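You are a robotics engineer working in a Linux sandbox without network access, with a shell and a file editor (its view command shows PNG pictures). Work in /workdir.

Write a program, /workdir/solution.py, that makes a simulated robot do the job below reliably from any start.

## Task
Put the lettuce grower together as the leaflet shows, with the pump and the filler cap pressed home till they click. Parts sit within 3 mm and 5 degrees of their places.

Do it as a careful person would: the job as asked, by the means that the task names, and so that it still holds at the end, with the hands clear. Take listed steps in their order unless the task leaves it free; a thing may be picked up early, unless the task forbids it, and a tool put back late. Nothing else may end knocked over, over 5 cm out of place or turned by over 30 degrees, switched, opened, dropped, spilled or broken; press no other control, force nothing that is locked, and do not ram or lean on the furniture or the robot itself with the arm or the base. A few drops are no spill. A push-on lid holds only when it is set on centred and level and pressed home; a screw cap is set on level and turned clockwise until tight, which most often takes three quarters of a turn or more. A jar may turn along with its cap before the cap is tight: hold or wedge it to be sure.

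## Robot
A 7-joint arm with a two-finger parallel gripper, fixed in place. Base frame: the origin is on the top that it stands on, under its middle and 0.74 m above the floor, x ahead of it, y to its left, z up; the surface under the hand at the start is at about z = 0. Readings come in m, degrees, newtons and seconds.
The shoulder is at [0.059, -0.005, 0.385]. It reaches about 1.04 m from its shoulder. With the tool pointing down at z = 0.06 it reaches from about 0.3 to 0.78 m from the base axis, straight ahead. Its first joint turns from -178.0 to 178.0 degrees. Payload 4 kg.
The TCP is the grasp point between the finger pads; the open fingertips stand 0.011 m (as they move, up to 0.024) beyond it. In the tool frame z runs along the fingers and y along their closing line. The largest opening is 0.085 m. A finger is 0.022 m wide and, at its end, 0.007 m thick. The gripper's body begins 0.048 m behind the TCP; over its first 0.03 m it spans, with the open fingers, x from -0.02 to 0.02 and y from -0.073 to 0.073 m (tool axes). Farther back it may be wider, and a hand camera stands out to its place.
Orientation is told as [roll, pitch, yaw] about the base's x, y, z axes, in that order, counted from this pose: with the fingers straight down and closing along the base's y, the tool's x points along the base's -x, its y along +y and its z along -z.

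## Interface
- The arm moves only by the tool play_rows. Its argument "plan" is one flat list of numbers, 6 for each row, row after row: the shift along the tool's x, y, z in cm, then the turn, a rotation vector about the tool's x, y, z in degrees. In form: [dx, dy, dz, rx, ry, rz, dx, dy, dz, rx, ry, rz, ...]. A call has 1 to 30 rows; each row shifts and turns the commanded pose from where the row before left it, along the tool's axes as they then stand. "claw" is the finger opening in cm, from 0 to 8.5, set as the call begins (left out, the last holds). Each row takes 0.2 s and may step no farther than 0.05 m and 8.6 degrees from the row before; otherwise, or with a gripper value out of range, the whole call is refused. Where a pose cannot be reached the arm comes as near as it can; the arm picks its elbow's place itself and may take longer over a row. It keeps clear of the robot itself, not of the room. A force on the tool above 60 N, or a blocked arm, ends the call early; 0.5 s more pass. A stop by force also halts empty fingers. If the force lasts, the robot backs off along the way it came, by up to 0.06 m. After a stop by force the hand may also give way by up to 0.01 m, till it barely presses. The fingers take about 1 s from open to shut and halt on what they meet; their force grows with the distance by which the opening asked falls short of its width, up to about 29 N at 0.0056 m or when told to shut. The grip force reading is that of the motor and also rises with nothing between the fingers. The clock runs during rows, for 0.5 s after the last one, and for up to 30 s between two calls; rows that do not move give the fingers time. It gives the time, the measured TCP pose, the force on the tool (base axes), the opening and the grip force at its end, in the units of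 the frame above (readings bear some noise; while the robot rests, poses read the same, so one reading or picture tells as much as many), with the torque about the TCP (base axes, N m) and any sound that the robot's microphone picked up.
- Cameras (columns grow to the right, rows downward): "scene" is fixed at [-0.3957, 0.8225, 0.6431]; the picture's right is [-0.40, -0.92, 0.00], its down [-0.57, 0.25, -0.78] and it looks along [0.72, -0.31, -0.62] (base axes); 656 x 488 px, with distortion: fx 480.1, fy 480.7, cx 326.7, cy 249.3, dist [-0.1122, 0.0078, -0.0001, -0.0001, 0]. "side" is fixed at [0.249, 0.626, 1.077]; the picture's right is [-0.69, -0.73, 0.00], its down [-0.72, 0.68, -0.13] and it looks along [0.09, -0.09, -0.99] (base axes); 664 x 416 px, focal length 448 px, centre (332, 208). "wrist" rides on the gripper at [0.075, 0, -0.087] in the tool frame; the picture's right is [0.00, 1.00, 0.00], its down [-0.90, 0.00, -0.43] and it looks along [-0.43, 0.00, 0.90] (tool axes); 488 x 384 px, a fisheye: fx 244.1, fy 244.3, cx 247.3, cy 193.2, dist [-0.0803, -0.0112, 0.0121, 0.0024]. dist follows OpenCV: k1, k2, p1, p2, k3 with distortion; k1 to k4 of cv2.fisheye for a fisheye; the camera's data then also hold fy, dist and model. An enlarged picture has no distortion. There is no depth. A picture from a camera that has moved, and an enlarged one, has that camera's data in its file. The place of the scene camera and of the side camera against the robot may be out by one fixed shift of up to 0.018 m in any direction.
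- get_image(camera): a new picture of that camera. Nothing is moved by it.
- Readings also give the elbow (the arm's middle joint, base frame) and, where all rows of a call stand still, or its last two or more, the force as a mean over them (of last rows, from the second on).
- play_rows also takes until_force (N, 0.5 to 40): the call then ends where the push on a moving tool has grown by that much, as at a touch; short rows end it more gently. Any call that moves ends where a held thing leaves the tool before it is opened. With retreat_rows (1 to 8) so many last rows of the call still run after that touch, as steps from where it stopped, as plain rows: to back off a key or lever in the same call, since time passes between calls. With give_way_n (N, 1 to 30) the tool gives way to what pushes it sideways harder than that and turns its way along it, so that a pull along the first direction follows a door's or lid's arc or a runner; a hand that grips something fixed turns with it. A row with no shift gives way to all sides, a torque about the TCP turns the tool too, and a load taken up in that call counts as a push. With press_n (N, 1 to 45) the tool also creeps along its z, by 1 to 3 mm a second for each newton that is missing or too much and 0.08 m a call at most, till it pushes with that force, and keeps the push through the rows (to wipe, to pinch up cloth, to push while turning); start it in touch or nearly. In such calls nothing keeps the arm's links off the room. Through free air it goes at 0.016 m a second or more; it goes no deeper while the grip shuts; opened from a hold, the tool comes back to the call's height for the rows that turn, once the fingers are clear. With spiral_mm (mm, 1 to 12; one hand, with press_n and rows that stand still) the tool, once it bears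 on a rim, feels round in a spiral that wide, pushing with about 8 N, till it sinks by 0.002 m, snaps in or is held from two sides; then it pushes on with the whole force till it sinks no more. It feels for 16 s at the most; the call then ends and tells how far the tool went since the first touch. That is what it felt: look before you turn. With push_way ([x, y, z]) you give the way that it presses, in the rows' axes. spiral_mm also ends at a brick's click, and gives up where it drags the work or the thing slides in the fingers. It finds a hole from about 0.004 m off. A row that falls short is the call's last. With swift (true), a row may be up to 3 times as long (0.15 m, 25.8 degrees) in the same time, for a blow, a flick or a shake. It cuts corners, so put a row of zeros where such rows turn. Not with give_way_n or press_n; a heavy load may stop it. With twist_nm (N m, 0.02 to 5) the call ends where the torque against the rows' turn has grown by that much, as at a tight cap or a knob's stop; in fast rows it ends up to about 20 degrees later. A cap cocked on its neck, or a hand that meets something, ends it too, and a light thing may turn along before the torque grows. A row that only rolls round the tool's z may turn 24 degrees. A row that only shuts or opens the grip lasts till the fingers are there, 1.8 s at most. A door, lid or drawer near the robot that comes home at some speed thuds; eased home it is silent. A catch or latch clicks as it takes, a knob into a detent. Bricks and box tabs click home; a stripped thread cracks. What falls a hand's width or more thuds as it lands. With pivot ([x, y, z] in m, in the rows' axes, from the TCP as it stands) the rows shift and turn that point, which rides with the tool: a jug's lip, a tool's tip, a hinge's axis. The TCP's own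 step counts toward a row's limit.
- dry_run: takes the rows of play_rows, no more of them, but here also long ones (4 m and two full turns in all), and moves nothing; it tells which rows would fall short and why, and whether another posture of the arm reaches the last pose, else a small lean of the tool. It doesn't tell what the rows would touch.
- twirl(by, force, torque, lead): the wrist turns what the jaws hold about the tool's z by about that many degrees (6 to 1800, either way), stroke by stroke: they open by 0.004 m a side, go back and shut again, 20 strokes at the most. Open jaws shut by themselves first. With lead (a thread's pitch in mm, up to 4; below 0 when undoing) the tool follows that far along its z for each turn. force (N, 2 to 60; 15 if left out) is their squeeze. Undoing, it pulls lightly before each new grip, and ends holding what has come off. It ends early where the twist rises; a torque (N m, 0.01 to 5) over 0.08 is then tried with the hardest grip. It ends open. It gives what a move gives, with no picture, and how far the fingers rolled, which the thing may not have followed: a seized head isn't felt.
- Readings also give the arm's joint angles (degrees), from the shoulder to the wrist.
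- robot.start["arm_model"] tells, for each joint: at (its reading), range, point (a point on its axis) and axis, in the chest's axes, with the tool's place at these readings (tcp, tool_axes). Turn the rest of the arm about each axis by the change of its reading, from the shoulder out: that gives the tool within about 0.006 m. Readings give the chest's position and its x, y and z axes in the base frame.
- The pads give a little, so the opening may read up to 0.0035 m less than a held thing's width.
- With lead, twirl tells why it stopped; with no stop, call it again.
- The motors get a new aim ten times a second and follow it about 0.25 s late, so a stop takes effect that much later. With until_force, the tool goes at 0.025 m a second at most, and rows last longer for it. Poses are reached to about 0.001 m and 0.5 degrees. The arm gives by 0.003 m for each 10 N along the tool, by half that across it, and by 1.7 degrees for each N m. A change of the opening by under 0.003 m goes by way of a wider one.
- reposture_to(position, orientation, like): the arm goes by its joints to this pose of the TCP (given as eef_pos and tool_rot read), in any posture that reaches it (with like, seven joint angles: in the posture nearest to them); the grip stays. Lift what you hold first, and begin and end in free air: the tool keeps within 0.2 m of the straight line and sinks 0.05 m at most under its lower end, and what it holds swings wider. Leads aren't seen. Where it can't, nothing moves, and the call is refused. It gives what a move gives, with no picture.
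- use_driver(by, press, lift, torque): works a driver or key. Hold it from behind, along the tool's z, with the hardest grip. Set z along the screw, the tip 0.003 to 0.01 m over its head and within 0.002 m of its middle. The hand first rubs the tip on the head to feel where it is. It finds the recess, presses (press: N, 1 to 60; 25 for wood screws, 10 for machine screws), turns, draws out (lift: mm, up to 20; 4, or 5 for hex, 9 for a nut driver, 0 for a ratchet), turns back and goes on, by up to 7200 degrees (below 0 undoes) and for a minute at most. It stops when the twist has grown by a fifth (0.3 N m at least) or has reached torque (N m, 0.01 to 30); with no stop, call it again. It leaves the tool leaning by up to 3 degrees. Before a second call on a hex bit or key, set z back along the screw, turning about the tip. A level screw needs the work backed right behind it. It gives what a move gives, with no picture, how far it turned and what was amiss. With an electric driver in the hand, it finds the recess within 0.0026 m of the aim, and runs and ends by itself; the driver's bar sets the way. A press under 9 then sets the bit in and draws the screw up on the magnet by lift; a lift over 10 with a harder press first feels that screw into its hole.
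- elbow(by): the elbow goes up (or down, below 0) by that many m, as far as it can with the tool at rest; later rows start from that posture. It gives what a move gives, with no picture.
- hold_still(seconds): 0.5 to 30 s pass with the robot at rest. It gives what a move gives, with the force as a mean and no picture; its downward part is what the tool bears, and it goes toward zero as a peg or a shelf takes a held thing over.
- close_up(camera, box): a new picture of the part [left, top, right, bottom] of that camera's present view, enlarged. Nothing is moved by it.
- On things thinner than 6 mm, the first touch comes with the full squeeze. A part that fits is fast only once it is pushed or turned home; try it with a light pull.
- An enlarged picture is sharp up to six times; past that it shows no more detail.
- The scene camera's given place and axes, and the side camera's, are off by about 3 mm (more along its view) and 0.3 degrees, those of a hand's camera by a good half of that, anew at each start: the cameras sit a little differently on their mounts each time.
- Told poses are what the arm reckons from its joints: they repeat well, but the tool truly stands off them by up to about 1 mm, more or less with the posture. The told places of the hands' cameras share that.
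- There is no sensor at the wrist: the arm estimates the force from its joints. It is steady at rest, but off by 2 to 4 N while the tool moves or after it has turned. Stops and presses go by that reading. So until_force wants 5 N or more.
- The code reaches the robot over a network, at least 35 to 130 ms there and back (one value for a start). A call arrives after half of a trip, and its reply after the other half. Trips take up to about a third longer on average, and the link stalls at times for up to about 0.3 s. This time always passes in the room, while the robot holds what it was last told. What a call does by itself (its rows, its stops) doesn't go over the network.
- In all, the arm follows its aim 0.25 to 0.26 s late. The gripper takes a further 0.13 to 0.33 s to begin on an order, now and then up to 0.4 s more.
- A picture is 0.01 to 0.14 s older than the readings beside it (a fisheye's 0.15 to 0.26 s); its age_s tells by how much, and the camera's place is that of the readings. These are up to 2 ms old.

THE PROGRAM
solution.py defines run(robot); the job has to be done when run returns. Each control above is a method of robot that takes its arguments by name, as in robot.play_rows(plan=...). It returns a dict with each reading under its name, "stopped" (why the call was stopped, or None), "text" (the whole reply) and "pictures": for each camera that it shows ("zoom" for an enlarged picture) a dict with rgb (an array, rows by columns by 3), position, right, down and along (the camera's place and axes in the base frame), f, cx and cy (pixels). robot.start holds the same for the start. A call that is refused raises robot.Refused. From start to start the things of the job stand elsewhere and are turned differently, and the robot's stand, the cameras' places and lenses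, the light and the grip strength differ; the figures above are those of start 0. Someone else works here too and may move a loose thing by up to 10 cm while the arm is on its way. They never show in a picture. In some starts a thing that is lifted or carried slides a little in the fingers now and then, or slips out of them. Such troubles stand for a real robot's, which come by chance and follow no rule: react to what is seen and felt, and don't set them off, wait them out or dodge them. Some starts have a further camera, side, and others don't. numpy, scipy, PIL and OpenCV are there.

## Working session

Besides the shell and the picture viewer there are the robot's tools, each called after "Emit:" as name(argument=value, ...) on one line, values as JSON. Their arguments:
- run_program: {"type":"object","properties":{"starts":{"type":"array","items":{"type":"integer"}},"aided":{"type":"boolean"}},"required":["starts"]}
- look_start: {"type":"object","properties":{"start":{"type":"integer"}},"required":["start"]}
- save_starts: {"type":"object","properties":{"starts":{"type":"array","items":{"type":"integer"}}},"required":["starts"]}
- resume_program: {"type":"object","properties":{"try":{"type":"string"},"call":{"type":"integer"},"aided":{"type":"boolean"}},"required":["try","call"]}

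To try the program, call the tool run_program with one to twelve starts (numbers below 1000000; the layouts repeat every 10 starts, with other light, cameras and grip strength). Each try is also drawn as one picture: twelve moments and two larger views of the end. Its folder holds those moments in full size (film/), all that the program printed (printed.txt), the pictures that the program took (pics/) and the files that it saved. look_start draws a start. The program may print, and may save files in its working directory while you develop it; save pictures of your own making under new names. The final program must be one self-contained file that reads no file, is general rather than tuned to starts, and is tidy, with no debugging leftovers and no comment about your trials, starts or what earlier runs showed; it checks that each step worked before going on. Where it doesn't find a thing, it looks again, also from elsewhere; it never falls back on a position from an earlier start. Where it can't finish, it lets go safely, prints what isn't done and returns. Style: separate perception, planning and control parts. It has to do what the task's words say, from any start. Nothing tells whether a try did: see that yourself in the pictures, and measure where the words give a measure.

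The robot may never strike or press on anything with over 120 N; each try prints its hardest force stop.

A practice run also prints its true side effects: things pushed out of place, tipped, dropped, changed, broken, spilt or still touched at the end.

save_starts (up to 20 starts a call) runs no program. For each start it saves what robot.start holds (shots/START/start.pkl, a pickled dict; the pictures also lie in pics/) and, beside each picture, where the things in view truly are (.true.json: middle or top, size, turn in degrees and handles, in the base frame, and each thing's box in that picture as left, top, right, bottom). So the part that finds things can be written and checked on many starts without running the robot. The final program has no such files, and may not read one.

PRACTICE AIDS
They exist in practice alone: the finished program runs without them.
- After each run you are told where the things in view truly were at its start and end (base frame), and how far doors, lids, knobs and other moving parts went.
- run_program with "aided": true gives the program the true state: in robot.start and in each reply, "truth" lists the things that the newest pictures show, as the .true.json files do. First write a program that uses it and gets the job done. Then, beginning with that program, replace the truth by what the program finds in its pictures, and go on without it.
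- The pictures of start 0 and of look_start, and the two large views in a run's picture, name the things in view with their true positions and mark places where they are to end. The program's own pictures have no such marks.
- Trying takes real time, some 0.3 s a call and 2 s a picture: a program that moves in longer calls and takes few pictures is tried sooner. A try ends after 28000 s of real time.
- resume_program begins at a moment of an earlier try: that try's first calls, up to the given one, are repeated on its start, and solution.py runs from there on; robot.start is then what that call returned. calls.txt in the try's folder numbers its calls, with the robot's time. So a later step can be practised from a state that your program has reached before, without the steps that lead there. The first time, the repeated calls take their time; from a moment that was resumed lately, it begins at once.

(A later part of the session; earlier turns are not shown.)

```bash
cd /workdir; cat src/b_perception.py
```

```text
# =============================================================================
# Perception
# =============================================================================

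class View:
    """One picture of the wrist camera, with the state of the hand when it was taken."""

    def __init__(self, picture, tool, width, mount):
        self.picture, self.tool, self.width, self.mount = picture, tool, width, mount
        axes = np.stack([picture["right"], picture["down"], picture["along"]], 1)
        self.told = Pose(axes, 1000 * np.asarray(picture["position"]))
        self.focal = picture["f"]
        self.fisheye = picture.get("model") == "fisheye"
        self.rgb = cv2.GaussianBlur(np.asarray(picture["rgb"], np.float32), (0, 0), 0.8)
        self.log = np.log(self.rgb + 25)
        self.blockers = finger_boxes(width).at(tool)
        self.colours = {}

    @property
    def mount_frame(self):
        return Pose(self.tool.R, self.told.p)

    @property
    def camera(self):
        return self.told.nudged(self.mount_frame, self.mount)

    def project(self, points):
        x, y, z = np.moveaxis(self.camera.inverse().apply(points), -1, 0)
        if self.fisheye:
            radius = np.hypot(x, y) + 1e-9
            angle = np.minimum(np.arctan2(radius, z), 1.4)
            scale = angle * np.polyval([*self.picture["dist"][3::-1], 1], angle ** 2) / radius
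        else:
            scale = 1 / np.maximum(z, 1.0)
        return np.stack([self.picture["cx"] - 0.5 + self.focal * x * scale,
                         self.picture["cy"] - 0.5
                         + self.picture.get("fy", self.focal) * y * scale], -1)

    def frames(self, points):
        """Which of the points fall within the picture."""
        pixels = self.project(points)
        size = np.array(self.rgb.shape[1::-1])
        inside = ((pixels > 3) & (pixels < size - 4)).all(-1)
        if self.fisheye:
            inside &= np.linalg.norm(pixels - size / 2, axis=-1) < 0.48 * size.max()
        return inside

    def sees(self, points, others=NO_BOXES):
        seen = self.frames(points)
        seen[seen] = ~(self.blockers + others).hide(self.camera.p, points[seen])
        return seen

    def match(self, colour, points):
        """How well the picture matches a colour at a two-dimensional array of points."""
        if colour not in self.colours:
            self.colours[colour] = colour_map(self, colour)
        return self.sample(self.colours[colour], points)

    def sample(self, image, points):
        """The image's values at a two-dimensional array of points in space."""
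        return read_pixels(image, self.project(points))


def read_pixels(image, pixels):
    pixels = pixels.astype(np.float32)
    return cv2.remap(image, pixels[..., 0], pixels[..., 1], cv2.INTER_LINEAR,
                     borderMode=cv2.BORDER_REPLICATE)


@dataclass(eq=False)
class Sighting:
    """A fitted pose and how well the pictures bear it out."""
    pose: Pose
    support: float = 0.0        # share of the visible outline that lies on an edge
    firmness: float = 0.0       # the same share, for the motion that the edges show least
    seen: float = 0.0           # share of the outline that is in view
    mount: np.ndarray = field(default_factory=lambda: np.zeros(6))

    def good(self, support=0.6):
        return self.support >= support and self.firmness >= support / 2 and self.seen >= 0.15


def silhouette(outline, pose, view, others):
    """Visible points on an outline's silhouette, their outward normals and their share."""
    eye = view.camera.p
    points = pose.apply(outline.points)
    if outline.breadth * view.focal < 3 * np.linalg.norm(points[0] - eye):
        return points[:0], points[:0], 0
    sight = unit(points - eye)
    axis = unit(sight.mean(0))
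    across = unit(np.cross(axis, view.told.R[:, 0]))
    plane = np.stack([across, np.cross(axis, across)], 1)

    def flatten(things):
        rays = unit(things - eye)
        return rays @ plane / np.maximum(rays @ axis, 0.05)[:, None]

    hull = cv2.convexHull(flatten(points).astype(np.float32), returnPoints=False)[:, 0]
    loop = np.append(hull, hull[0])
    chords = np.linalg.norm(np.diff(sight[loop], axis=0), axis=1)
    arc = np.append(0, np.cumsum(chords + 1e-9))
    count = int(np.clip(arc[-1] * view.focal / 4, 8, 160))
    stations = (np.arange(count) + 0.5) * arc[-1] / count
    side = np.searchsorted(arc, stations) - 1
    start, end = points[loop[side]], points[loop[side + 1]]
    spots = start + (end - start) * ((stations - arc[side]) / np.diff(arc)[side])[:, None]
    normals = unit(np.cross(end - start, spots - eye))
    normals *= -np.sign(normals @ axis)[:, None]
    margin = 2.5 * np.linalg.norm(spots - eye, axis=1, keepdims=True) / min(view.focal, 300)
    seen = view.sees(spots + margin * normals, others) & view.sees(spots - margin * normals, others)
    for piece in outline.merges_with:
        sides = ConvexHull(flatten(pose.apply(piece.points))).equations
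        seen &= (flatten(spots + normals) @ sides[:, :2].T + sides[:, 2] > 0).any(1)
    return spots[seen], normals[seen], count


def edge_strength(change, cue):
    """How strongly a change of colour, taken from outside to inside, answers a cue."""
    if cue is not ANY_EDGE:
        return change @ np.array(cue, np.float32)
    shade = change.mean(-1, keepdims=True)
    return np.sqrt(shade[..., 0] ** 2 + 3 * ((change - shade) ** 2).sum(-1))


def find_edges(view, spots, normals, cue, reach):
    """Looks along the normals for edges.

    Gives their offsets in pixels (nan where there is none) and the rate at which
    each spot's image moves along its normal as the spot moves in space.
    """
    pixels = view.project(spots)
    rates = np.stack([view.project(spots + 0.1 * step) - pixels for step in np.eye(3)], 2) * 10
    along = unit((rates @ np.cross(normals, spots - view.camera.p)[..., None])[..., 0])
    outward = np.stack([along[:, 1], -along[:, 0]], 1)
    gradient = (outward[:, None] @ rates)[:, 0]
    sign = np.sign((gradient * normals).sum(1))[:, None]
    outward, gradient = outward * sign, gradient * sign
    span = max(2.5, reach * np.median(np.linalg.norm(gradient, axis=1)))
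    steps = np.arange(-np.ceil(span) - 1.5, np.ceil(span) + 1.6, 0.5)
    lines = pixels[:, None] + steps[:, None] * outward[:, None]
    profile = sum(read_pixels(view.rgb, lines + shift * along[:, None])
                  for shift in (-1.5, 0, 1.5)) / 3
    profile /= profile.mean(1, keepdims=True) + 25
    strength = edge_strength(profile[:, :-4] - profile[:, 4:], cue)
    steps = steps[2:-2]
    before, peak, after = strength[:, :-2], strength[:, 1:-1], strength[:, 2:]
    merit = np.where((peak >= before) & (peak > after) & (peak > 0.045), peak, 0)
    merit = merit * np.exp(-0.5 * (steps[1:-1] / span) ** 2)
    best = (np.arange(len(spots)), merit.argmax(1))
    curve = np.minimum((before - 2 * peak + after)[best], -1e-6)
    offsets = steps[1:-1][best[1]] + 0.25 * (before - after)[best] / curve
    return np.where(merit[best] > 0, offsets, np.nan), gradient


def twist_rates(gradient, spots, frame):
    """The image motion of the spots for each of a frame's three shifts and three turns."""
    return np.hstack([gradient @ frame.R,
                      np.radians(np.cross(spots - frame.p, gradient) @ frame.R)])


ON_A_LEVEL = (10, 10, 0, 0, 0, 10)
MOUNT_PLAY = (2.5, 2.5, 2.5, 0.01, 0.01, 0.1)


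def fit(outlines, pose, views, play=ON_A_LEVEL, frame=None, others=NO_BOXES,
        reaches=(4, 2.5, 1.5, 1.5), mount_play=(0,) * 6):
    """Moves a pose till its outlines lie on the pictures' edges.

    play tells how far it is expected to shift and turn in the frame, and
    mount_play how far the camera may sit off its told place on the hand.
    """
    frame = frame or pose
    spread = np.array([*play, *mount_play], float)
    free = spread > 0
    stiffness = np.diag(1 / spread[free] ** 2)
    change, fitted = np.zeros(12), pose
    for reach in reaches:
        offsets, rates, slack, total = [], [], [], 0
        for view, outline in itertools.product(views, outlines):
            spots, normals, count = silhouette(outline, fitted, view, others)
            total += count
            if len(spots) < 3:
                continue
            offset, gradient = find_edges(view, spots, normals, outline.cue, reach)
            rate = np.hstack([twist_rates(gradient, spots, frame),
                              -twist_rates(gradient, spots, view.mount_frame)])
            offsets.append(offset - rate[:, 6:] @ change[6:])
            rates.append(rate[:, free])
            slack.append(np.maximum(1.0, 0.55 * np.linalg.norm(gradient, axis=1)))
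        if not offsets:
            return Sighting(pose)
        offsets, rates, slack = np.concatenate(offsets), np.vstack(rates), np.concatenate(slack)
        found, offsets = np.isfinite(offsets), np.nan_to_num(offsets)
        step = np.zeros(free.sum())
        for _ in range(5):
            miss = (offsets - rates @ step) / slack
            weight = found / (1 + (miss / (0.6 * reach)) ** 2) ** 2 / slack ** 2
            step = np.linalg.solve(rates.T @ (rates * weight[:, None]) + stiffness,
                                   rates.T @ (weight * offsets) - stiffness @ change[free])
        change[free] += step
        fitted = pose.nudged(frame, change[:6])
    on_edge = found & (np.abs(offsets - rates @ step) < slack)
    rates = rates / slack[:, None]
    shown = rates[on_edge].T @ rates[on_edge]
    firmness = np.linalg.eigvals(np.linalg.solve(rates.T @ rates + stiffness, shown + stiffness))
    return Sighting(fitted, on_edge.mean(), firmness.real.min(), len(offsets) / total, change[6:])


def twist_grid(*axes):
    """Every combination of six ranges, each given as (limit, step) or as 0."""
    ranges = [np.arange(-(a[0] // a[1]), a[0] // a[1] + 1) * a[1] if a else [0.0] for a in axes]
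    return np.array(list(itertools.product(*ranges)), float)


def sweep(outlines, pose, views, twists, frame=None, others=NO_BOXES, depth=2.0):
    """The contrast across the outlines, from 0 to 1, for each trial twist of a pose."""
    frame = frame or pose
    turns = frame.R @ rotation(twists[:, 3:])
    origins = frame.apply(twists[:, :3])[:, None]
    score, count = np.zeros(len(twists)), 1
    for view, outline in itertools.product(views, outlines):
        spots, normals, _ = silhouette(outline, pose, view, others)
        if len(spots) < 3:
            continue
        spots, normals = spots[::2], normals[::2]
        inner, outer = (
            view.sample(view.log, frame.inverse().apply(spots + way * normals)
                        @ turns.transpose(0, 2, 1) + origins) for way in (-depth, depth))
        score += np.tanh(edge_strength(inner - outer, outline.cue) / 0.25).sum(1)
        count += len(spots)
    return score / count


def level_frame(kind, pose):
    return Pose.level(*pose.apply(kind.middle), pose.yaw)


def locate(kind, pose, views, span=10, turn=8, others=NO_BOXES):
    """Finds a part that has been shifted on its level by a few mm and degrees from a pose."""
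    outlines, frame, turns = kind.outlines_at(pose), level_frame(kind, pose), kind.has_heading(pose)
    twists = twist_grid((span, 2), (span, 2), 0, 0, 0, turns and (turn, 1.5))
    best = twists[sweep(outlines[:5], pose, views, twists, frame, others).argmax()]
    return fit(outlines, pose.nudged(frame, best), views, (10, 10, 0, 0, 0, 10 * turns),
               frame.moved(frame.R @ best[:3]), others)


def locate_freely(kind, pose, views, others=NO_BOXES):
    """Finds a part near a pose that may also be raised or tilted; it takes views from two sides."""
    outlines, spins = kind.outlines_at(pose), bool(kind.period)
    for step in (4.0, 2.0):
        shift, turn = (3 * step, step), (2 * step * 60 / max(20, kind.size[0], kind.size[2] / 2), 0)
        turn = (turn[0], turn[0] / 2)
        for twists in (twist_grid(shift, shift, shift, 0, 0, 0),
                       twist_grid(0, 0, (step, step), turn, turn, spins and turn)):
            frame = pose @ Pose(p=kind.middle)
            score = sweep(outlines[:5], pose, views, twists, frame, others, depth=step * 0.75)
            pose = pose.nudged(frame, twists[(score - 0.001 * np.abs(twists).sum(1)).argmax()])
    return fit(outlines, pose, views, (5, 5, 5, 5, 5, 5 * spins), pose @ Pose(p=kind.middle), others)


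def locate_in_seat(kind, seat, views, others):
    """Finds a part that is within a few mm and degrees of its seat."""
    return fit(kind.outlines, seat, views, (3, 3, 3, 2, 2, 2 * bool(kind.period)), others=others)


def is_seated(kind, seat, pose):
    """Whether a fitted pose is at the seat, as nearly as the camera can tell."""
    top = kind.size[2] * UP
    shift = pose.apply(top) - seat.apply(top)
    tilt = np.degrees(np.arccos(min(1.0, pose.R[:, 2] @ seat.R[:, 2])))
    return np.hypot(*shift[:2]) < 4.5 and abs(shift[2]) < 3.3 and tilt < (3 if kind.period else 5)


def locate_in_hand(kind, pose, views, wide):
    """Finds a held part, which may have slid or turned between the pads."""
    pads = views[0].tool @ Pose(p=(0, 0, fingertip(views[0].width) - 8))
    if wide:
        far = 30 if kind.period else 12
        twists = twist_grid((far, 2), 0, (far, 2), 0, (10, 2.5), 0)
        score = sweep(kind.outlines[:5], pose, views, twists, pads, depth=1.5)
        pose = pose.nudged(pads, twists[(score - 0.003 * np.linalg.norm(twists, axis=1)).argmax()])
    return fit(kind.outlines, pose, views, play=(3, 1, 3, 0.5, 3, 0.5), frame=pads)


def colour_map(view, colour):
    """How well each pixel matches the colour of a kind of part, from 0 to 1."""
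    red, green, blue = np.moveaxis(np.log(view.rgb + 4), -1, 0)
    u, v, light = green - red, blue - red, (red + green) / 2
    wood = (np.abs(u + 0.27) < 0.15) & (v < -0.5) & (light > 3.5)
    light = light - (np.median(light[wood]) if wood.any() else 4.8)
    plain = ramp(v, -0.58, -0.42) * ramp(u, 0.18, 0.08) * ramp(v, 0.2, 0.08)
    if colour == "blue":
        return ramp(v, -0.05, 0.2) * ramp(u - v, 0.1, -0.05)
    if colour == "green":
        return ramp(u, 0.0, 0.2) * ramp(u - v, 0.3, 0.6)
    if colour == "brown":
        return ramp(light, -0.3, -0.7) * ramp(u, -0.12, -0.25)
    if colour == "grey":
        return plain * ramp(light, 0.3, -0.1)
    return plain * ramp(light, -0.9, -0.4)


@dataclass
class Area:
    """A rectangle of the table to search in."""
    frame: Pose
    half_x: float
    half_y: float

    def covers(self, point):
        return (np.abs(self.frame.inverse().apply(point)[:2]) < (self.half_x, self.half_y)).all()


class Map:
    """A grid of cells over an area, on a level plane."""

    def __init__(self, area, z, cell):
        self.cell = cell
        x, y = np.meshgrid(*[np.arange(-half, half + cell / 2, cell)
                             for half in (area.half_x, area.half_y)])
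        self.points = area.frame.at_height(z).apply(np.stack([x, y, 0 * x], -1))

    def seen_in(self, view, others=NO_BOXES):
        """Which cells a picture shows, and not from too flat an angle."""
        seen = unit(view.camera.p - self.points)[..., 2] > 0.5
        seen[seen] = view.sees(self.points[seen], others)
        return seen

    def peaks(self, score, spacing, count, least):
        size = 2 * int(spacing / self.cell) + 1
        tops = (score >= cv2.dilate(score, np.ones((size, size), np.uint8))) & (score > least)
        cells = np.argwhere(tops)
        return [tuple(cell) for cell in cells[np.argsort(-score[tops])[:count]]]


def patch_kernel(half, cell, yaw):
    """A pattern that answers to a colour within a disc or an oblong, but not around it."""
    reach = int((np.linalg.norm(half) + 25) / cell)
    x, y = np.meshgrid(*[np.arange(-reach, reach + 1) * cell] * 2)
    if half[0] != half[1]:
        c, s = np.cos(np.radians(yaw)), np.sin(np.radians(yaw))
        outside = np.maximum(np.abs(c * x + s * y) - half[0], np.abs(c * y - s * x) - half[1])
    else:
        outside = np.hypot(x, y) - half[0]
    body, border = outside < 0, (outside > 5) & (outside < 20)
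    return (body / body.sum() - border / border.sum()).astype(np.float32)


def colour_patches(kind, views, area, z, half, others=NO_BOXES):
    """Level poses on a plane at which a patch of this half size has a part's colour."""
    plane = Map(area, z, cell=4)
    seen = [plane.seen_in(view, others) for view in views]
    match = sum(view.match(kind.colour, plane.points) * mask
                for view, mask in zip(views, seen)) / np.maximum(sum(seen), 1)
    yaws = np.arange(0, 180, 6) if kind.period else [0]
    scores = np.stack([cv2.filter2D(match.astype(np.float32), -1, patch_kernel(half, 4, yaw))
                       for yaw in yaws])
    turns = area.frame.yaw + np.array(yaws)[scores.argmax(0)]
    return [Pose.level(*plane.points[cell], turns[cell])
            for cell in plane.peaks(scores.max(0), half[1], 3 * KIT[kind] + 3, least=0.15)]


def coloured_candidates(kind, views, area, foot):
    """Rough poses at which a patch has a standing part's colour and footprint."""
    z = foot + kind.size[2] * (1 if kind.period or kind is DOME else 0.6)
    return [patch.at_height(foot) @ Pose.level(0, 0, 0, flip)
            for patch in colour_patches(kind, views, area, z, kind.size[:2])
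            for flip in ((0, 180) if kind.period else (0,))]


def upright_bar_candidates(kind, views, area, foot):
    """Rough poses at which every picture shows two upright edges a post's width apart."""
    plane = Map(area, foot, cell=3)
    heights = np.linspace(0.25, 0.95, 8) * kind.size[2]
    total, count = 0, 0
    for view in views:
        sideways = unit(np.cross(plane.points - view.camera.p, UP))
        sides = []
        for offset in (-10.5, 10.5):
            line = plane.points + offset * sideways
            sides.append([np.tanh(edge_strength(
                view.sample(view.log, line + z * UP - 3 * sideways)
                - view.sample(view.log, line + z * UP + 3 * sideways), ANY_EDGE) / 0.15)
                for z in heights])
        for z, left, right in zip(heights, *sides):
            seen = Map(area, foot + z, cell=3).seen_in(view)
            total, count = total + np.minimum(left, right) * seen, count + seen
    score = (total / (count + 4)).astype(np.float32)
    return [Pose.level(*plane.points[cell][:2], foot, yaw)
            for cell in plane.peaks(score, 20, 8, least=0.25) for yaw in (0, 45, 90, 135)]


def colour_share(kind, pose, views):
    """How much of the part's inside has its colour."""
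    if kind.colour == "metal":
        return 1.0
    inside = pose.apply(kind.swatch)
    shares = [view.match(kind.colour, inside[None])[0][view.sees(inside)]
              for view in views]
    shares = np.concatenate(shares)
    return shares.mean() if len(shares) else 0.0


def is_hidden(kind, pose, view, others):
    """Whether other things stand between the camera and much of a part."""
    return others.hide(view.camera.p, pose.apply(kind.points)).mean() > 0.4


def plausible(kind, sighting, views, solids, support):
    """Whether a sighting shows well, has the part's colour and is not inside something else."""
    return (sighting.good(support) and kind.solid.at(sighting.pose).gap(solids) > -8
            and (sighting.support > 0.75 or colour_share(kind, sighting.pose, views) > 0.3))


def search(kind, views, area, foot=BOARD_TOP, others=NO_BOXES):
    """Every sighting of a standing part of this kind in an area, best first."""
    candidates = upright_bar_candidates if kind.colour == "metal" else coloured_candidates
    sightings = [locate(kind, pose, views, turn=22 if kind is POST else 6, others=others)
                 for pose in candidates(kind, views, area, foot)]
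    kept = []
    for sighting in sorted(sightings, key=lambda s: -s.support * colour_share(kind, s.pose, views)):
        if all(sighting.pose.apart(k.pose)[0] > 1.5 * kind.size[1] for k in kept):
            kept.append(sighting)
    return kept



def resting_axes(kind, heading):
    """The ways in which a part may rest on a level; a long one runs along the heading."""
    if kind is POST:
        return [*(tipped(heading + turn, 90) @ rotation(spin * UP)
                  for turn in (-4, 0, 4) for spin in (0, 90)),
                *(tipped(yaw, 0) for yaw in range(0, 180, 15))]
    if kind.period:
        return [tipped(heading + turn + flip, 0) for turn in (-3, 0, 3) for flip in (0, 180)]
    return [tipped(0, 0), tipped(0, 180), *(tipped(turn, kind.lying) for turn in range(0, 360, 15))]


def leaning_axes(kind, heading):
    """The ways in which a part may lean on something."""
    if kind is POST:
        return [tipped(heading + turn, tilt) @ rotation(spin * UP)
                for turn in (-8, 0, 8) for tilt in range(55, 126, 5) for spin in (0, 90)]
    if kind.period:
        return [rotation(tilt * rotation(way * UP)[0]) @ axes
                for axes in resting_axes(kind, heading)[2:4] for tilt in (8, 16, 25)
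                for way in range(0, 360, 45)]
    return [tipped(turn, tilt) for tilt in range(15, 180, 15)
            for turn in np.linspace(0, 360, int(19 * np.sin(np.radians(tilt))) + 2)[1:]]


def best_placed(kind, poses, shifts, views, others, count):
    """Those few of the poses that match the pictures best, each at its best shift."""
    scored = []
    for pose in poses:
        frame = Pose(p=pose.apply(kind.middle))
        score = sweep(kind.outlines_at(pose)[:5], pose, views, shifts, frame, others, depth=3)
        scored.append((score.max(), pose.nudged(frame, shifts[score.argmax()])))
    return [pose for _, pose in sorted(scored, key=lambda entry: -entry[0])[:count]]


def merit(kind, sighting, views):
    """How likely a sighting is to be the part."""
    return (sighting.support * ramp(sighting.seen, 0, 0.45) * (kind.lowest(sighting.pose) > -4)
            + 0.3 * colour_share(kind, sighting.pose, views))


def find_resting(kind, patch, views, others):
    """The best sighting of a part that rests, any way up, on the level of a pose and near it."""
    poses = [kind.resting(axes, patch.p) for axes in resting_axes(kind, patch.yaw)]
    poses = best_placed(kind, poses, twist_grid((21, 3), (21, 3), 0, 0, 0, 0), views, others, 5)
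    return max((locate(kind, pose, views, span=4, others=others) for pose in poses),
               key=lambda sighting: merit(kind, sighting, views))


def find_leaning(kind, patch, views, others):
    """The best sighting of a part that leans, at any height, near a pose."""
    poses = [Pose(axes, patch.p - axes @ kind.middle) for axes in leaning_axes(kind, patch.yaw)]
    shifts = twist_grid((20, 5), (20, 5), (30, 6), 0, 0, 0)
    poses = best_placed(kind, [pose.moved(30 * UP) for pose in poses], shifts, views, others, 5)
    return max((locate_freely(kind, pose, views, others) for pose in poses),
               key=lambda sighting: merit(kind, sighting, views))


def fallen_patches(kind, views, floors, solids, trail):
    """Level poses at which a part may have fallen, each with a sighting, the likeliest first."""
    half, thickness = ((110, 11), 16) if kind is POST else (kind.size[:2], min(kind.size))
    found = []
    for number, floor in enumerate(floors):
        z = floor.frame.p[2]
        patches = colour_patches(kind, views, floor, z + thickness, half, solids)
        if kind is POST and z == BOARD_TOP:
            patches += upright_bar_candidates(kind, views, floor, z)[::4]
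        for patch in patches:
            if not any(higher.covers(patch.p) for higher in floors[:number]):
                sighting = find_resting(kind, patch.at_height(z), views, solids)
                distance = min((np.linalg.norm(patch.p - spot) for spot in trail), default=0)
                found.append((distance / 800 - merit(kind, sighting, views), patch.at_height(z), sighting))
    return [entry[1:] for entry in sorted(found, key=lambda entry: entry[0])]


def identify(kind, patch, views, solids):
    """How a part lies or leans near a pose on a floor, from close pictures from two sides."""
    resting = find_resting(kind, patch, views, solids)
    if resting.support > 0.8:
        return resting
    leaning = find_leaning(kind, patch, views, solids)
    return leaning if merit(kind, leaning, views) > merit(kind, resting, views) + 0.15 else resting


def way_up(kind, pose, view):
    """Settles which way up a hollow part stands, by whether the inner edge of its mouth shows."""
    flipped = pose @ Pose(rotation([180, 0, 0]), 2 * kind.middle)
    upright, inverted = sorted((pose, flipped), key=lambda either: either.tilt)
    mouth = fit([kind.mouth], inverted, [view], play=(1, 1, 0, 0, 0, 0))
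    note("mouth " + kind.name, mouth, [view], [kind.mouth])
    return inverted if mouth.support > 0.55 else upright
```

```bash
cd /workdir; sed -n 1,320p src/c_planning.py
```

```text
# =============================================================================
# Planning
# =============================================================================

class Mishap(Exception):
    """A step did not go as planned and has to be tried again."""


class Blocked(Mishap):
    """The hand met something where nothing was known to be."""


SHOULDER = np.array([60.0, 0.0, 385.0])
JOINT_COMFORT = np.array([(-165, 165), (-115, 115), (-120, 120), (24, 141),
                          (-160, 160), (-110, 110), (-162, 162)])
SWIVELS = (-20, -45, 5, -70, 30)    # angles of the third joint, which swings the elbow aside
CRUISE_HEIGHT = 350.0
CROSSING_HEIGHT = 100.0             # nothing that the hand carries crosses the board lower than this

# Spots in the board's frame from over which the camera sees the whole board, and the table round it.
BOARD_SIGHTS = ((-340, 85), (-290, -125), (-10, -45), (270, -15))
TABLE_SIGHTS = ((-480, 0), (-300, 230), (-150, -170), (0, 200), (150, -170), (440, -100))


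def azimuth(point):
    return np.degrees(np.arctan2(point[1] - SHOULDER[1], point[0] - SHOULDER[0]))


def radius(point):
    return np.linalg.norm(point[:2] - SHOULDER[:2])


def polar(angle, distance, z):
    return np.array([SHOULDER[0] + distance * np.cos(np.radians(angle)),
                     SHOULDER[1] + distance * np.sin(np.radians(angle)), z])


def steps_between(start, goal):
    """Evenly spaced poses after start, up to goal."""
    shift, turn = goal.p - start.p, rotation_vector(start.R.T @ goal.R)
    count = int(np.ceil(max(np.linalg.norm(shift) / 30, np.linalg.norm(turn) / 10)))
    return [Pose(start.R @ rotation(turn * i / count), start.p + shift * i / count)
            for i in range(1, count + 1)]


class Kinematics:
    """The arm's joints, from the model that the robot gives at the start."""

    def __init__(self, start):
        model = start["arm_model"]
        chest = Pose(np.transpose(start["chest axes"]), 1000 * np.array(start["chest position"]))
        self.home = np.array(model["at"])
        self.points = chest.apply(1000 * np.array(model["point"]))
        self.axes = unit(np.array(model["axis"]) @ chest.R.T)
        self.tool = chest @ Pose(Rotation.from_matrix(np.transpose(model["tool_axes"])).as_matrix(),
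                                 1000 * np.array(model["tcp"]))

    def forward(self, joints):
        """The tool's pose and each joint's point and axis."""
        R, p, points, axes = np.eye(3), np.zeros(3), [], []
        for point, axis, turn in zip(self.points, self.axes,
                                     rotation(self.axes * (joints - self.home)[:, None])):
            points.append(R @ point + p)
            axes.append(R @ axis)
            R, p = R @ turn, p + R @ (point - turn @ point)
        return Pose(R, p) @ self.tool, np.array(points), np.array(axes)

    def solve(self, joints, goal, free=np.ones(7)):
        """The joint angles at a pose, reached by the least motion; None if they are a strain."""
        if np.linalg.norm(goal.p - 310 * goal.R[:, 2] - SHOULDER) > 730:
            return None
        for _ in range(30):
            tool, points, axes = self.forward(joints)
            error = np.append(goal.p - tool.p, 300 * np.radians(rotation_vector(goal.R @ tool.R.T)))
            if np.linalg.norm(error) < 1.5:
                return joints if self.comfortable(joints, points) else None
            jacobian = np.vstack([np.cross(axes, tool.p - points).T, 300 * axes.T]) * free
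            step = jacobian.T @ np.linalg.solve(jacobian @ jacobian.T + 30 * np.eye(6), error)
            joints = wrap(joints + np.degrees(step) * min(1, 0.4 / np.abs(step).max()))
        return None

    @staticmethod
    def comfortable(joints, points):
        links = np.vstack([np.linspace(points[a], points[b], 12) for a, b in ((1, 3), (3, 5), (5, 6))])
        off_mast = np.linalg.norm(links[:, :2] - MAST_AXIS, axis=1).min() - MAST_RADIUS
        return off_mast > 72 and ((joints > JOINT_COMFORT[:, 0]) & (joints < JOINT_COMFORT[:, 1])).all()

    def posture(self, goal, swivel):
        """Joint angles for a pose, with the elbow up and the third joint at swivel."""
        seed = [azimuth(goal.p) + 0.6 * swivel, 35, swivel, 90, 0, 55,
                wrap(180 + goal.yaw - azimuth(goal.p) + 0.4 * swivel)]
        return self.solve(np.array(seed), goal, free=np.arange(7) != 2)

    def track(self, joints, poses):
        """The joint angles after a way through the poses; None if the arm cannot follow it."""
        for pose in itertools.chain(*map(steps_between, poses, poses[1:])):
            previous, joints = joints, self.solve(joints, pose)
            if joints is None or np.abs(joints - previous).max() > 22:
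                return None
        return joints


@dataclass(eq=False)
class Part:
    """A part of the kit and where it was last seen."""
    kind: Kind
    pose: Pose
    step: "Step" = None     # the step that it has been fitted in
    clicked: bool = False


@dataclass(eq=False)
class Step:
    """A step of the leaflet: a kind of part and its seat in the tank's frame."""
    kind: Kind
    seat: Pose


def leaflet_steps():
    steps = [(PUMP, (98, 0, 8)), (DECK, (0, 0, 70)), (CAP, (105, 0, 82))]
    for kind, z in ((BASKET, 42), (POD, 46), (DOME, 85)):
        steps += [(kind, (x, 0, z)) for x in HOLES]
    steps += [(POST, (0, SOCKET_Y, 20)), (HOOD, (0, 0, 219))]
    return [Step(kind, Pose(p=place)) for kind, place in steps]


class World:
    """What is known about the tank, the parts and the hand's load."""

    def __init__(self):
        self.tank = None
        self.first_tank = None      # where the tank stood at first, which tells where the board is
        self.steps = leaflet_steps()
        self.parts = []
        self.surveyed = False
        self.trail = []             # spots at which to look first for a lost part
        self.held = None            # the part in the fingers
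        self.in_hand = None         # its pose in the tool frame

    def loose(self, kind):
        return [part for part in self.parts if part.kind is kind and not part.step]

    def fitted(self, kind=None):
        return [part for part in self.parts if part.step and kind in (None, part.kind)]

    def missing(self, kind):
        return KIT[kind] - sum(part.kind is kind for part in self.parts)

    def knows(self, kind, pose):
        """Whether a known part of this kind's colour is where a part at this pose would be."""
        return any(np.linalg.norm(part.pose.apply(part.kind.middle) - pose.apply(kind.middle)) < 22
                   for part in self.parts if part.kind.colour == kind.colour)

    def lose(self, part, spot=None):
        """Forgets a part, which may be anywhere from its last pose to a spot where it was missed."""
        start = part.pose.p
        way = np.zeros(3) if spot is None else spot - start
        aside = 40 * self.tank.R[:, 0]
        self.trail = [(start + 0.3 * way - aside) * (1, 1, 0), (start + 0.8 * way + aside) * (1, 1, 0)]
        self.parts.remove(part)

    def next_part(self, kind):
        """The loose part to take next: one that has fallen, else the one nearest to the tank."""
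        return min(self.loose(kind), key=lambda part: (
            part.pose.tilt < 5 and part.pose.p[2] < BOARD_TOP + 5, part.pose.apart(self.tank)[0]))

    def in_the_way(self, part, seat):
        """The other loose parts that are close to a part's seat or to the part, the closest first."""
        zone = part.kind.solid.at(seat) + part.kind.solid.at(part.pose)
        gaps = {other: other.kind.solid.at(other.pose).gap(zone, 100)
                for other in self.parts if other is not part and not other.step}
        return sorted((other for other in gaps if gaps[other] < 100), key=gaps.get)

    def open_steps(self):
        return [step for step in self.steps if all(part.step is not step for part in self.parts)]

    def seat_of(self, step):
        """Where a step's part belongs; the hood goes where the post's top is."""
        seat = self.tank @ step.seat
        if step.kind is HOOD:
            top = self.fitted(POST)[0].pose.apply(POST.size[2] * UP)
            return seat.moved((top - seat.apply((0, SOCKET_Y, 0))) * (1, 1, 0))
        return seat

    def move_tank(self, pose):
        for part in self.fitted():
            part.pose = pose @ self.tank.inverse() @ part.pose
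        self.tank = pose

    def solids(self, *without):
        """The boxes of the tank and of every part but the one in hand and those named."""
        boxes = TANK.solid.at(self.tank) if self.tank else NO_BOXES
        for part in self.parts:
            if part not in (self.held, *without):
                boxes += part.kind.solid.at(part.pose)
        return boxes

    def obstacles(self, *without):
        behind = BEHIND_TANK.at(self.first_tank) if self.first_tank else NO_BOXES
        return STAND + behind + self.solids(*without)

    def board(self, margin=0.0):
        return Area(self.first_tank @ BOARD_MIDDLE, *(half + margin for half in BOARD_HALF))

    def on_board(self, spots):
        return self.board().frame.apply([(*spot, 0) for spot in spots])

    def floors(self):
        """The levels on which a part may come to rest, from the top down."""
        inside = self.tank.moved((82 if self.fitted(DECK) else 4) * UP)
        board = self.board()
        return [Area(inside, *TANK.size[:2]), board,
                Area(board.frame.at_height(0), board.half_x + 200, board.half_y + 50)]

    def free_spots(self, part):
        """A few spots on the board, well apart, that have room round them and are easy to reach."""
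        obstacles, board = self.obstacles(part), self.board(margin=-60)
        column = Boxes.of([(-25, 25, -25, 25, 0, 120)])

        def cost(spot):
            room = column.at(board.frame.moved(spot - board.frame.p)).gap(obstacles, 110)
            return 0.2 * abs(radius(spot) - 500) - room

        spots = []
        for spot in sorted(Map(board, BOARD_TOP, cell=38).points.reshape(-1, 3), key=cost):
            if all(np.linalg.norm(spot - other) > 90 for other in spots):
                spots.append(spot)
        return spots[:4]


@dataclass(eq=False)
class Grip:
    pose: Pose              # the tool in the part's frame
    width: float            # the part's width between the fingers
    cost: float = 0.0
    spare: float = 24.0     # how much wider the fingers come down

    @property
    def opening(self):
        return min(MAX_OPENING, self.width + self.spare)


@dataclass(eq=False)
class Handling:
    """How a part is to be taken and set down."""
    grip: Grip
    pick: Pose              # the tool where it takes the part
    place: Pose             # the tool where it leaves it
    fits: bool              # whether it goes into its seat, or only to where it can be taken anew

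    @property
    def rest(self):
        return self.place @ self.grip.pose.inverse()


SPINS = np.arange(-180, 180, 15)
RELEASE = 8.0               # how far the fingers open to let a part go


def hover_height(kind):
    return 75 if kind is POST else 60


def aiming_height(kind):
    """How far over its seat a part is lined up: clear of the mouth even if it has slid."""
    return kind.entry + 10 + slide_margin(kind)


def slide_margin(kind):
    return 25 if kind.period else 7


def laden_hand(kind, in_hand, width):
    """The hand with a part in it, and the room that the part takes if it slides."""
    sunk = in_hand @ Pose(p=-(slide_margin(kind) - 7) * UP)
    return hand_boxes(width) + kind.solid.at(in_hand) + kind.solid.at(sunk)


def top_grips(part):
    """Grips by which a standing part can be fitted."""
    kind = part.kind
    for lean, yaw in itertools.product(kind.leans, kind.grip_yaws or SPINS - part.pose.yaw):
        axes = hand_axes(yaw, lean)
        corner = 0 if kind is POST else 7 * abs(np.sin(np.radians(lean)))
        pinch = np.array(kind.pinch) + (4 + corner) * UP
        yield Grip(Pose(axes, pinch - (fingertip(kind.width) - 4) * axes[:, 2]), kind.width,
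                   cost=0.25 * abs(lean - kind.leans[0]))


def side_grips(part, leans=range(-180, 180, 10)):
    """Grips across a round part or the post, however it stands or lies."""
    kind = part.kind
    for yaw in SPINS[::6] if kind.period else SPINS:
        width = np.ptp(kind.points @ hand_axes(yaw)[:, 1])
        for lean, waist, depth in itertools.product(leans, kind.waists,
                                                    (7, 2, -3) if kind.period else (7,)):
            axes = hand_axes(yaw, lean)
            pose = Pose(axes, waist * UP - (fingertip(width) - depth) * axes[:, 2])
            yield Grip(pose, width, cost=30 * abs(part.pose.R[2] @ axes[:, 1]) - depth / 2)


def lifting_grips(part):
    """More grips on a lying part, across it or from end to end, by which to lay it elsewhere."""
    kind, length = part.kind, np.ptp(part.kind.points[:, 2])
    for grip in side_grips(part):
        for shift in (0, length / 2 - kind.waists[0], length / 4 - kind.waists[0]):
            if shift == 0 or kind is not POST:
                yield Grip(grip.pose.moved(shift * UP), grip.width, grip.cost + abs(shift) / 5)
    for spin, roll in itertools.product(SPINS, (-90, 90)) if length < MAX_OPENING - 10 else ():
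        axes = rotation(spin * UP) @ rotation([roll, 0, 0])
        yield Grip(Pose(axes, length / 2 * UP - (fingertip(length) - 7) * axes[:, 2]), length, cost=6)


def spun(pose, grip, yaws):
    """A part's pose, spun about its own axis so that the grip has each of these yaws in it."""
    return [pose @ Pose.level(0, 0, 0, yaw - grip.yaw) for yaw in yaws]


def seatings(kind, seat, grip):
```

```bash
cd /workdir; sed -n 320,603p src/c_planning.py
```

```text
def seatings(kind, seat, grip):
    """The poses of a part in its seat that look the same but lead to other poses of the tool."""
    if kind.period:
        return [seat @ Pose.level(0, 0, 0, turn) for turn in np.arange(0, 360, kind.period)]
    return spun(seat, grip, SPINS)


def room_for(kind, pose, grip, spare, obstacles):
    """The least clearance of the hand as it comes down to a part and shuts; below 0 if it has none."""
    tool, floor = pose @ grip.pose, kind.lowest(pose)
    if abs(tool.R[2, 1]) > (0.3 if kind.lying else 0.7) or tool.tilt < 117:
        return -np.inf
    if (finger_boxes(grip.width).at(tool).lowest() < floor + 1
            or WRIST_AND_CAMERA.at(tool).lowest() < floor + 12):
        return -np.inf
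    opening = min(MAX_OPENING, grip.width + spare)
    hand = hand_boxes(opening)
    swept = Boxes.of([(-11, 11, side * grip.width / 2, side * opening / 2, -15, fingertip(grip.width))
                      for side in (-1, 1)])
    return min(swept.at(tool).gap(obstacles, 8),
               *(hand.at(tool.moved(rise * UP)).gap(obstacles, 8) for rise in (0, 30, 70)))


def pose_key(pose):
    return *(pose.p.round() + 0), *(pose.R.round(2) + 0).flat


def pairings(world, part, grips, goals, tool, fits=False):
    """Handlings by these grips to any of their goals that have room at both ends, the best first."""
    kind, obstacles = part.kind, world.obstacles(part) + BOARD.at(world.first_tank)
    options, rooms = [], {}
    for grip in grips:
        pick = part.pose @ grip.pose
        pick_room = room_for(kind, part.pose, grip, grip.spare, obstacles)
        if -20 < pick_room <= -1:
            grip = replace(grip, cost=grip.cost + 8, spare=10)
            pick_room = room_for(kind, part.pose, grip, grip.spare, obstacles)
        for goal in goals(grip.pose) if pick_room > -1 else ():
            place = goal @ grip.pose
            key = pose_key(place)
            if key not in rooms:
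                rooms[key] = room_for(kind, goal, grip, RELEASE, obstacles)
            if rooms[key] > -1:
                cost = (grip.cost + (8 - pick_room) ** 2 / 3 - rooms[key]
                        + 0.08 * abs(wrap(place.yaw - pick.yaw))
                        + 0.03 * abs(wrap(pick.yaw - tool.yaw))
                        + (0.06 * abs(wrap(place.yaw - world.tank.yaw - 180)) if fits
                           else 0.1 * (180 - min(pick.tilt, place.tilt))))
                options.append((cost, Handling(grip, pick, place, fits)))
    return [handling for _, handling in sorted(options, key=lambda option: option[0])]


def rests(world, part, tilt):
    """Poses at a given tilt in which a part can be left on the board with room round it."""
    kind, obstacles = part.kind, world.obstacles(part)
    poses = [kind.resting(tipped(world.tank.yaw + heading, tilt), spot)
             for spot in world.free_spots(part) for heading in SPINS[::2]]
    return [pose for pose in poses if kind.solid.at(pose).gap(obstacles) > 15]


def ways_to_fit(world, part, seat, tool):
    kind = part.kind
    grips = (top_grips(part) if kind.stands(part.pose)
             else side_grips(part, kind.leans) if kind is POST else ())
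    return pairings(world, part, grips, lambda grip: seatings(kind, seat, grip), tool, fits=True)


def ways_to_stand(world, part, tool):
    kind = part.kind
    if kind.period:
        return []
    poses = rests(world, part, 0)
    return pairings(world, part, top_grips(part) if kind.stands(part.pose) else side_grips(part),
                    lambda grip: [spun(pose, grip, [0])[0] for pose in poses], tool)


def ways_to_lay(world, part, tool):
    kind = part.kind
    if kind.stands(part.pose) or not kind.lying:
        return []
    poses = rests(world, part, kind.lying)
    if not kind.has_heading(part.pose):
        return pairings(world, part, side_grips(part),
                        lambda grip: [goal for pose in poses for goal in spun(pose, grip, (0, 180))],
                        tool)
    spin = Pose.level(0, 0, 0, np.degrees(np.arctan2(part.pose.R[2, 1], -part.pose.R[2, 0])))
    poses = [pose @ spin for pose in poses]
    return pairings(world, part, lifting_grips(part), lambda grip: poses, tool)


def within_reach(kinematics, kind, candidates):
    """Those handlings for both ends of which the arm has a posture."""
    verdicts = {}

    def reachable(pose, top):
        key = pose_key(pose)
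        if key not in verdicts:
            postures = (kinematics.posture(pose.at_height(top), swivel) for swivel in SWIVELS)
            verdicts[key] = any(joints is not None and kinematics.solve(joints, pose) is not None
                                for joints in postures)
        return verdicts[key]

    for handling in candidates:
        ends = handling.pick, handling.place
        hang = max(end.p[2] - kind.lowest(end @ handling.grip.pose.inverse()) for end in ends)
        top = max(150 + hang, handling.place.p[2] + aiming_height(kind) + 8)
        if all(reachable(end, top) for end in ends):
            yield handling


def arc(start, goal, turn):
    """Poses from start to goal on a curve round the robot, with the tool turning by turn."""
    sweep_angle = wrap(azimuth(goal.p) - azimuth(start.p))
    rest = rotation_vector(start.R.T @ rotation(-turn * UP) @ goal.R)
    count = int(max(1, np.linalg.norm(goal.p - start.p) / 25, abs(turn) / 8, np.linalg.norm(rest) / 6))
    return [Pose(rotation(t * turn * UP) @ start.R @ rotation(t * rest),
                 polar(azimuth(start.p) + t * sweep_angle,
                       (1 - t) * radius(start.p) + t * radius(goal.p),
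                       (1 - t) * start.p[2] + t * goal.p[2]))
            for t in np.linspace(0, 1, count + 1)]


def way_out(start, body, obstacles):
    """The poses that take a body, if need be, from under something to where it can rise."""
    above = obstacles.centre[:, 2] - obstacles.half[:, 2] > body.at(start).lowest() + 25
    roofs = Boxes(obstacles.R[above], obstacles.centre[above], obstacles.half[above])

    def headroom(pose):
        return min(body.at(pose.moved(rise * UP)).gap(roofs, 12) for rise in range(15, 121, 15))

    if headroom(start) > min(3, body.at(start).gap(roofs, 12) - 1):
        return [start]
    lifted = start.moved(8 * UP)
    for distance, angle in itertools.product(range(20, 161, 15), range(0, 360, 30)):
        way = rotation(angle * UP)[:, 0]
        if headroom(lifted.moved(distance * way)) >= 10 and all(
                body.at(lifted.moved(step * way)).gap(obstacles, 12) > 2
                for step in range(10, distance + 1, 10)):
            return [start, lifted, lifted.moved(distance * way)]
    return [start]


def crossing(start, goal, turn, heights, body, obstacles):
    """The lowest clear curve from over start to over goal; None if there is none."""
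    for z in heights:
        poses = arc(start.at_height(max(z, start.p[2])), goal.at_height(max(z, goal.p[2])), turn)
        if all(body.at(pose).lowest() > CROSSING_HEIGHT and body.at(pose).gap(obstacles, 15) >= 12
               for pose in poses):
            return poses
    return None


@dataclass
class Trip:
    """The legs of a path and, if the posture has to change first, where and to what."""
    legs: list
    end_joints: np.ndarray
    station: Pose = None
    station_joints: np.ndarray = None


def plan_route(kinematics, joints, start, goal, body, obstacles):
    """A trip up, across and down that the arm can follow from its posture; or None."""
    exits = way_out(start, body, obstacles)
    sweep_angle = wrap(azimuth(goal.p) - azimuth(start.p))
    turn = wrap(joints[6] + goal.yaw - start.yaw - sweep_angle) - joints[6] + sweep_angle
    for floor in sorted({goal.p[2], min(start.p[2], goal.p[2])}, reverse=True):
        poses = crossing(exits[-1], goal, turn, np.arange(floor, 520, 12), body, obstacles)
        end_joints = poses and kinematics.track(joints, [*exits, *poses, goal])
        if end_joints is not None:
            return Trip([[pose] for pose in exits[1:]] + [poses[:1], poses[1:], [goal]], end_joints)
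    return None


def station_near(goal, reach):
    """A pose high over everything, at a given reach, on the way to or from a goal."""
    return Pose(goal.R, polar(azimuth(goal.p), reach, max(CRUISE_HEIGHT, goal.p[2])))


def trips(kinematics, joints, start, goal, body, obstacles):
    """Clear ways to a goal: directly, then by way of stations where the posture is changed."""
    direct = plan_route(kinematics, joints, start, goal, body, obstacles)
    if direct:
        yield direct
    for reach, swivel in itertools.product((np.clip(radius(goal.p), 380, 560), 470), SWIVELS):
        station = station_near(goal, reach)
        posture = kinematics.posture(station, swivel)
        trip = posture is not None and plan_route(kinematics, posture, station, goal, body, obstacles)
        if trip:
            yield Trip(trip.legs, trip.end_joints, station, posture)


def can_carry(kinematics, world, part, handling, joints):
    """Whether the arm, from its posture over a part, can take it and bring it to its place."""
    kind, pick, place = part.kind, handling.pick, handling.place
    over_place = place.moved(aiming_height(kind) * UP)
    joints = kinematics.track(joints, [pick.moved(hover_height(kind) * UP), pick])
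    carry = joints is not None and plan_route(
        kinematics, joints, pick, over_place,
        laden_hand(kind, handling.grip.pose.inverse(), handling.grip.width), world.obstacles(part))
    return bool(carry) and kinematics.track(carry.end_joints, [over_place, place]) is not None


def first_doable(kinematics, world, part, candidates, joints, start, width):
    """The first of the handlings that the arm can go through, with a trip to it; or None."""
    for handling in itertools.islice(candidates, 16):
        hover = handling.pick.moved(hover_height(part.kind) * UP)
        body = hand_boxes(max(width, handling.grip.opening))
        for trip in trips(kinematics, joints, start, hover, body, world.obstacles()):
            if can_carry(kinematics, world, part, handling, trip.end_joints):
                return handling, trip
    return None


def plan_fetch(kinematics, world, part, seat, joints, start, width):
    """How to fit a part; failing that, how to stand it or lay it more handily; or None.

    Without a seat the part is only to be stood out of the way.
    """
    def options(tool):
        yield ways_to_fit(world, part, seat, tool) if seat else []
        yield ways_to_stand(world, part, tool)
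        yield ways_to_lay(world, part, tool)

    def leads_on(handling):
        rest = handling.rest
        stands = part.kind.stands(rest)
        if handling.fits or stands and not seat:
            return True
        key = (*rest.apply(part.kind.middle).round(-1), *rest.R[:, 2].round(1))
        if key not in verdicts and len(verdicts) < 25:
            before, part.pose = part.pose, rest
            verdicts[key] = any(any(within_reach(kinematics, part.kind, ways[:60]))
                                for ways in itertools.islice(options(handling.place), 2 - stands))
            part.pose = before
        return verdicts.get(key)

    for ways in options(start):
        verdicts = {}
        ways = filter(leads_on, within_reach(kinematics, part.kind, ways))
        plan = first_doable(kinematics, world, part, ways, joints, start, width)
        if plan:
            return plan
    return None


def plan_rise(kinematics, joints, start, body, obstacles):
    """Legs of a path up to cruising height, drawing the hand in where the arm is stretched."""
    for reach in (np.clip(radius(start.p), 380, 600), 470):
        trip = plan_route(kinematics, joints, start, station_near(start, reach), body, obstacles)
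        if trip:
            return trip.legs
    exits = way_out(start, body, obstacles)
    return [[pose] for pose in (*exits[1:], exits[-1].moved(90 * UP), station_near(start, 470))]


def in_fingers(seen, grip):
    """A part's pose in the tool once the pads have squared and centred it, from its pose before."""
    planned = grip.pose.inverse()
    pinch = grip.pose.apply(fingertip(grip.width) * UP)
    return planned.moved((seen.apply(pinch) - planned.apply(pinch)) * (1, 0, 1))


def as_it_settles(kind, seat):
    """A part's pose in its seat once it is let go: the hood sags a little on its post."""
    if kind is HOOD:
        return seat.nudged(seat @ Pose(p=(0, SOCKET_Y, 0)), (0, 0, 0, 3.5, 0, 0))
    return seat


def seated_tool(kind, seat, grip, yaw):
    """The tool's pose, with about this yaw, at which a part held by this grip is in its seat."""
    if not kind.period:
        return seat @ Pose.level(0, 0, 0, yaw - (seat @ grip).yaw) @ grip
    return min((pose @ grip for pose in seatings(kind, seat, grip)),
               key=lambda tool: abs(wrap(tool.yaw - yaw)))


def viewpoint(target, yaw, height):
    """A pose, fingers down, from which the wrist camera has a target in mid-picture."""
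    axes = hand_axes(yaw)
    ahead = 0.3 * (height - CAMERA_IN_HAND[2] - target[2]) - CAMERA_IN_HAND[0]
    return Pose(axes, np.append(target[:2], height) + ahead * axes[:, 0])
```

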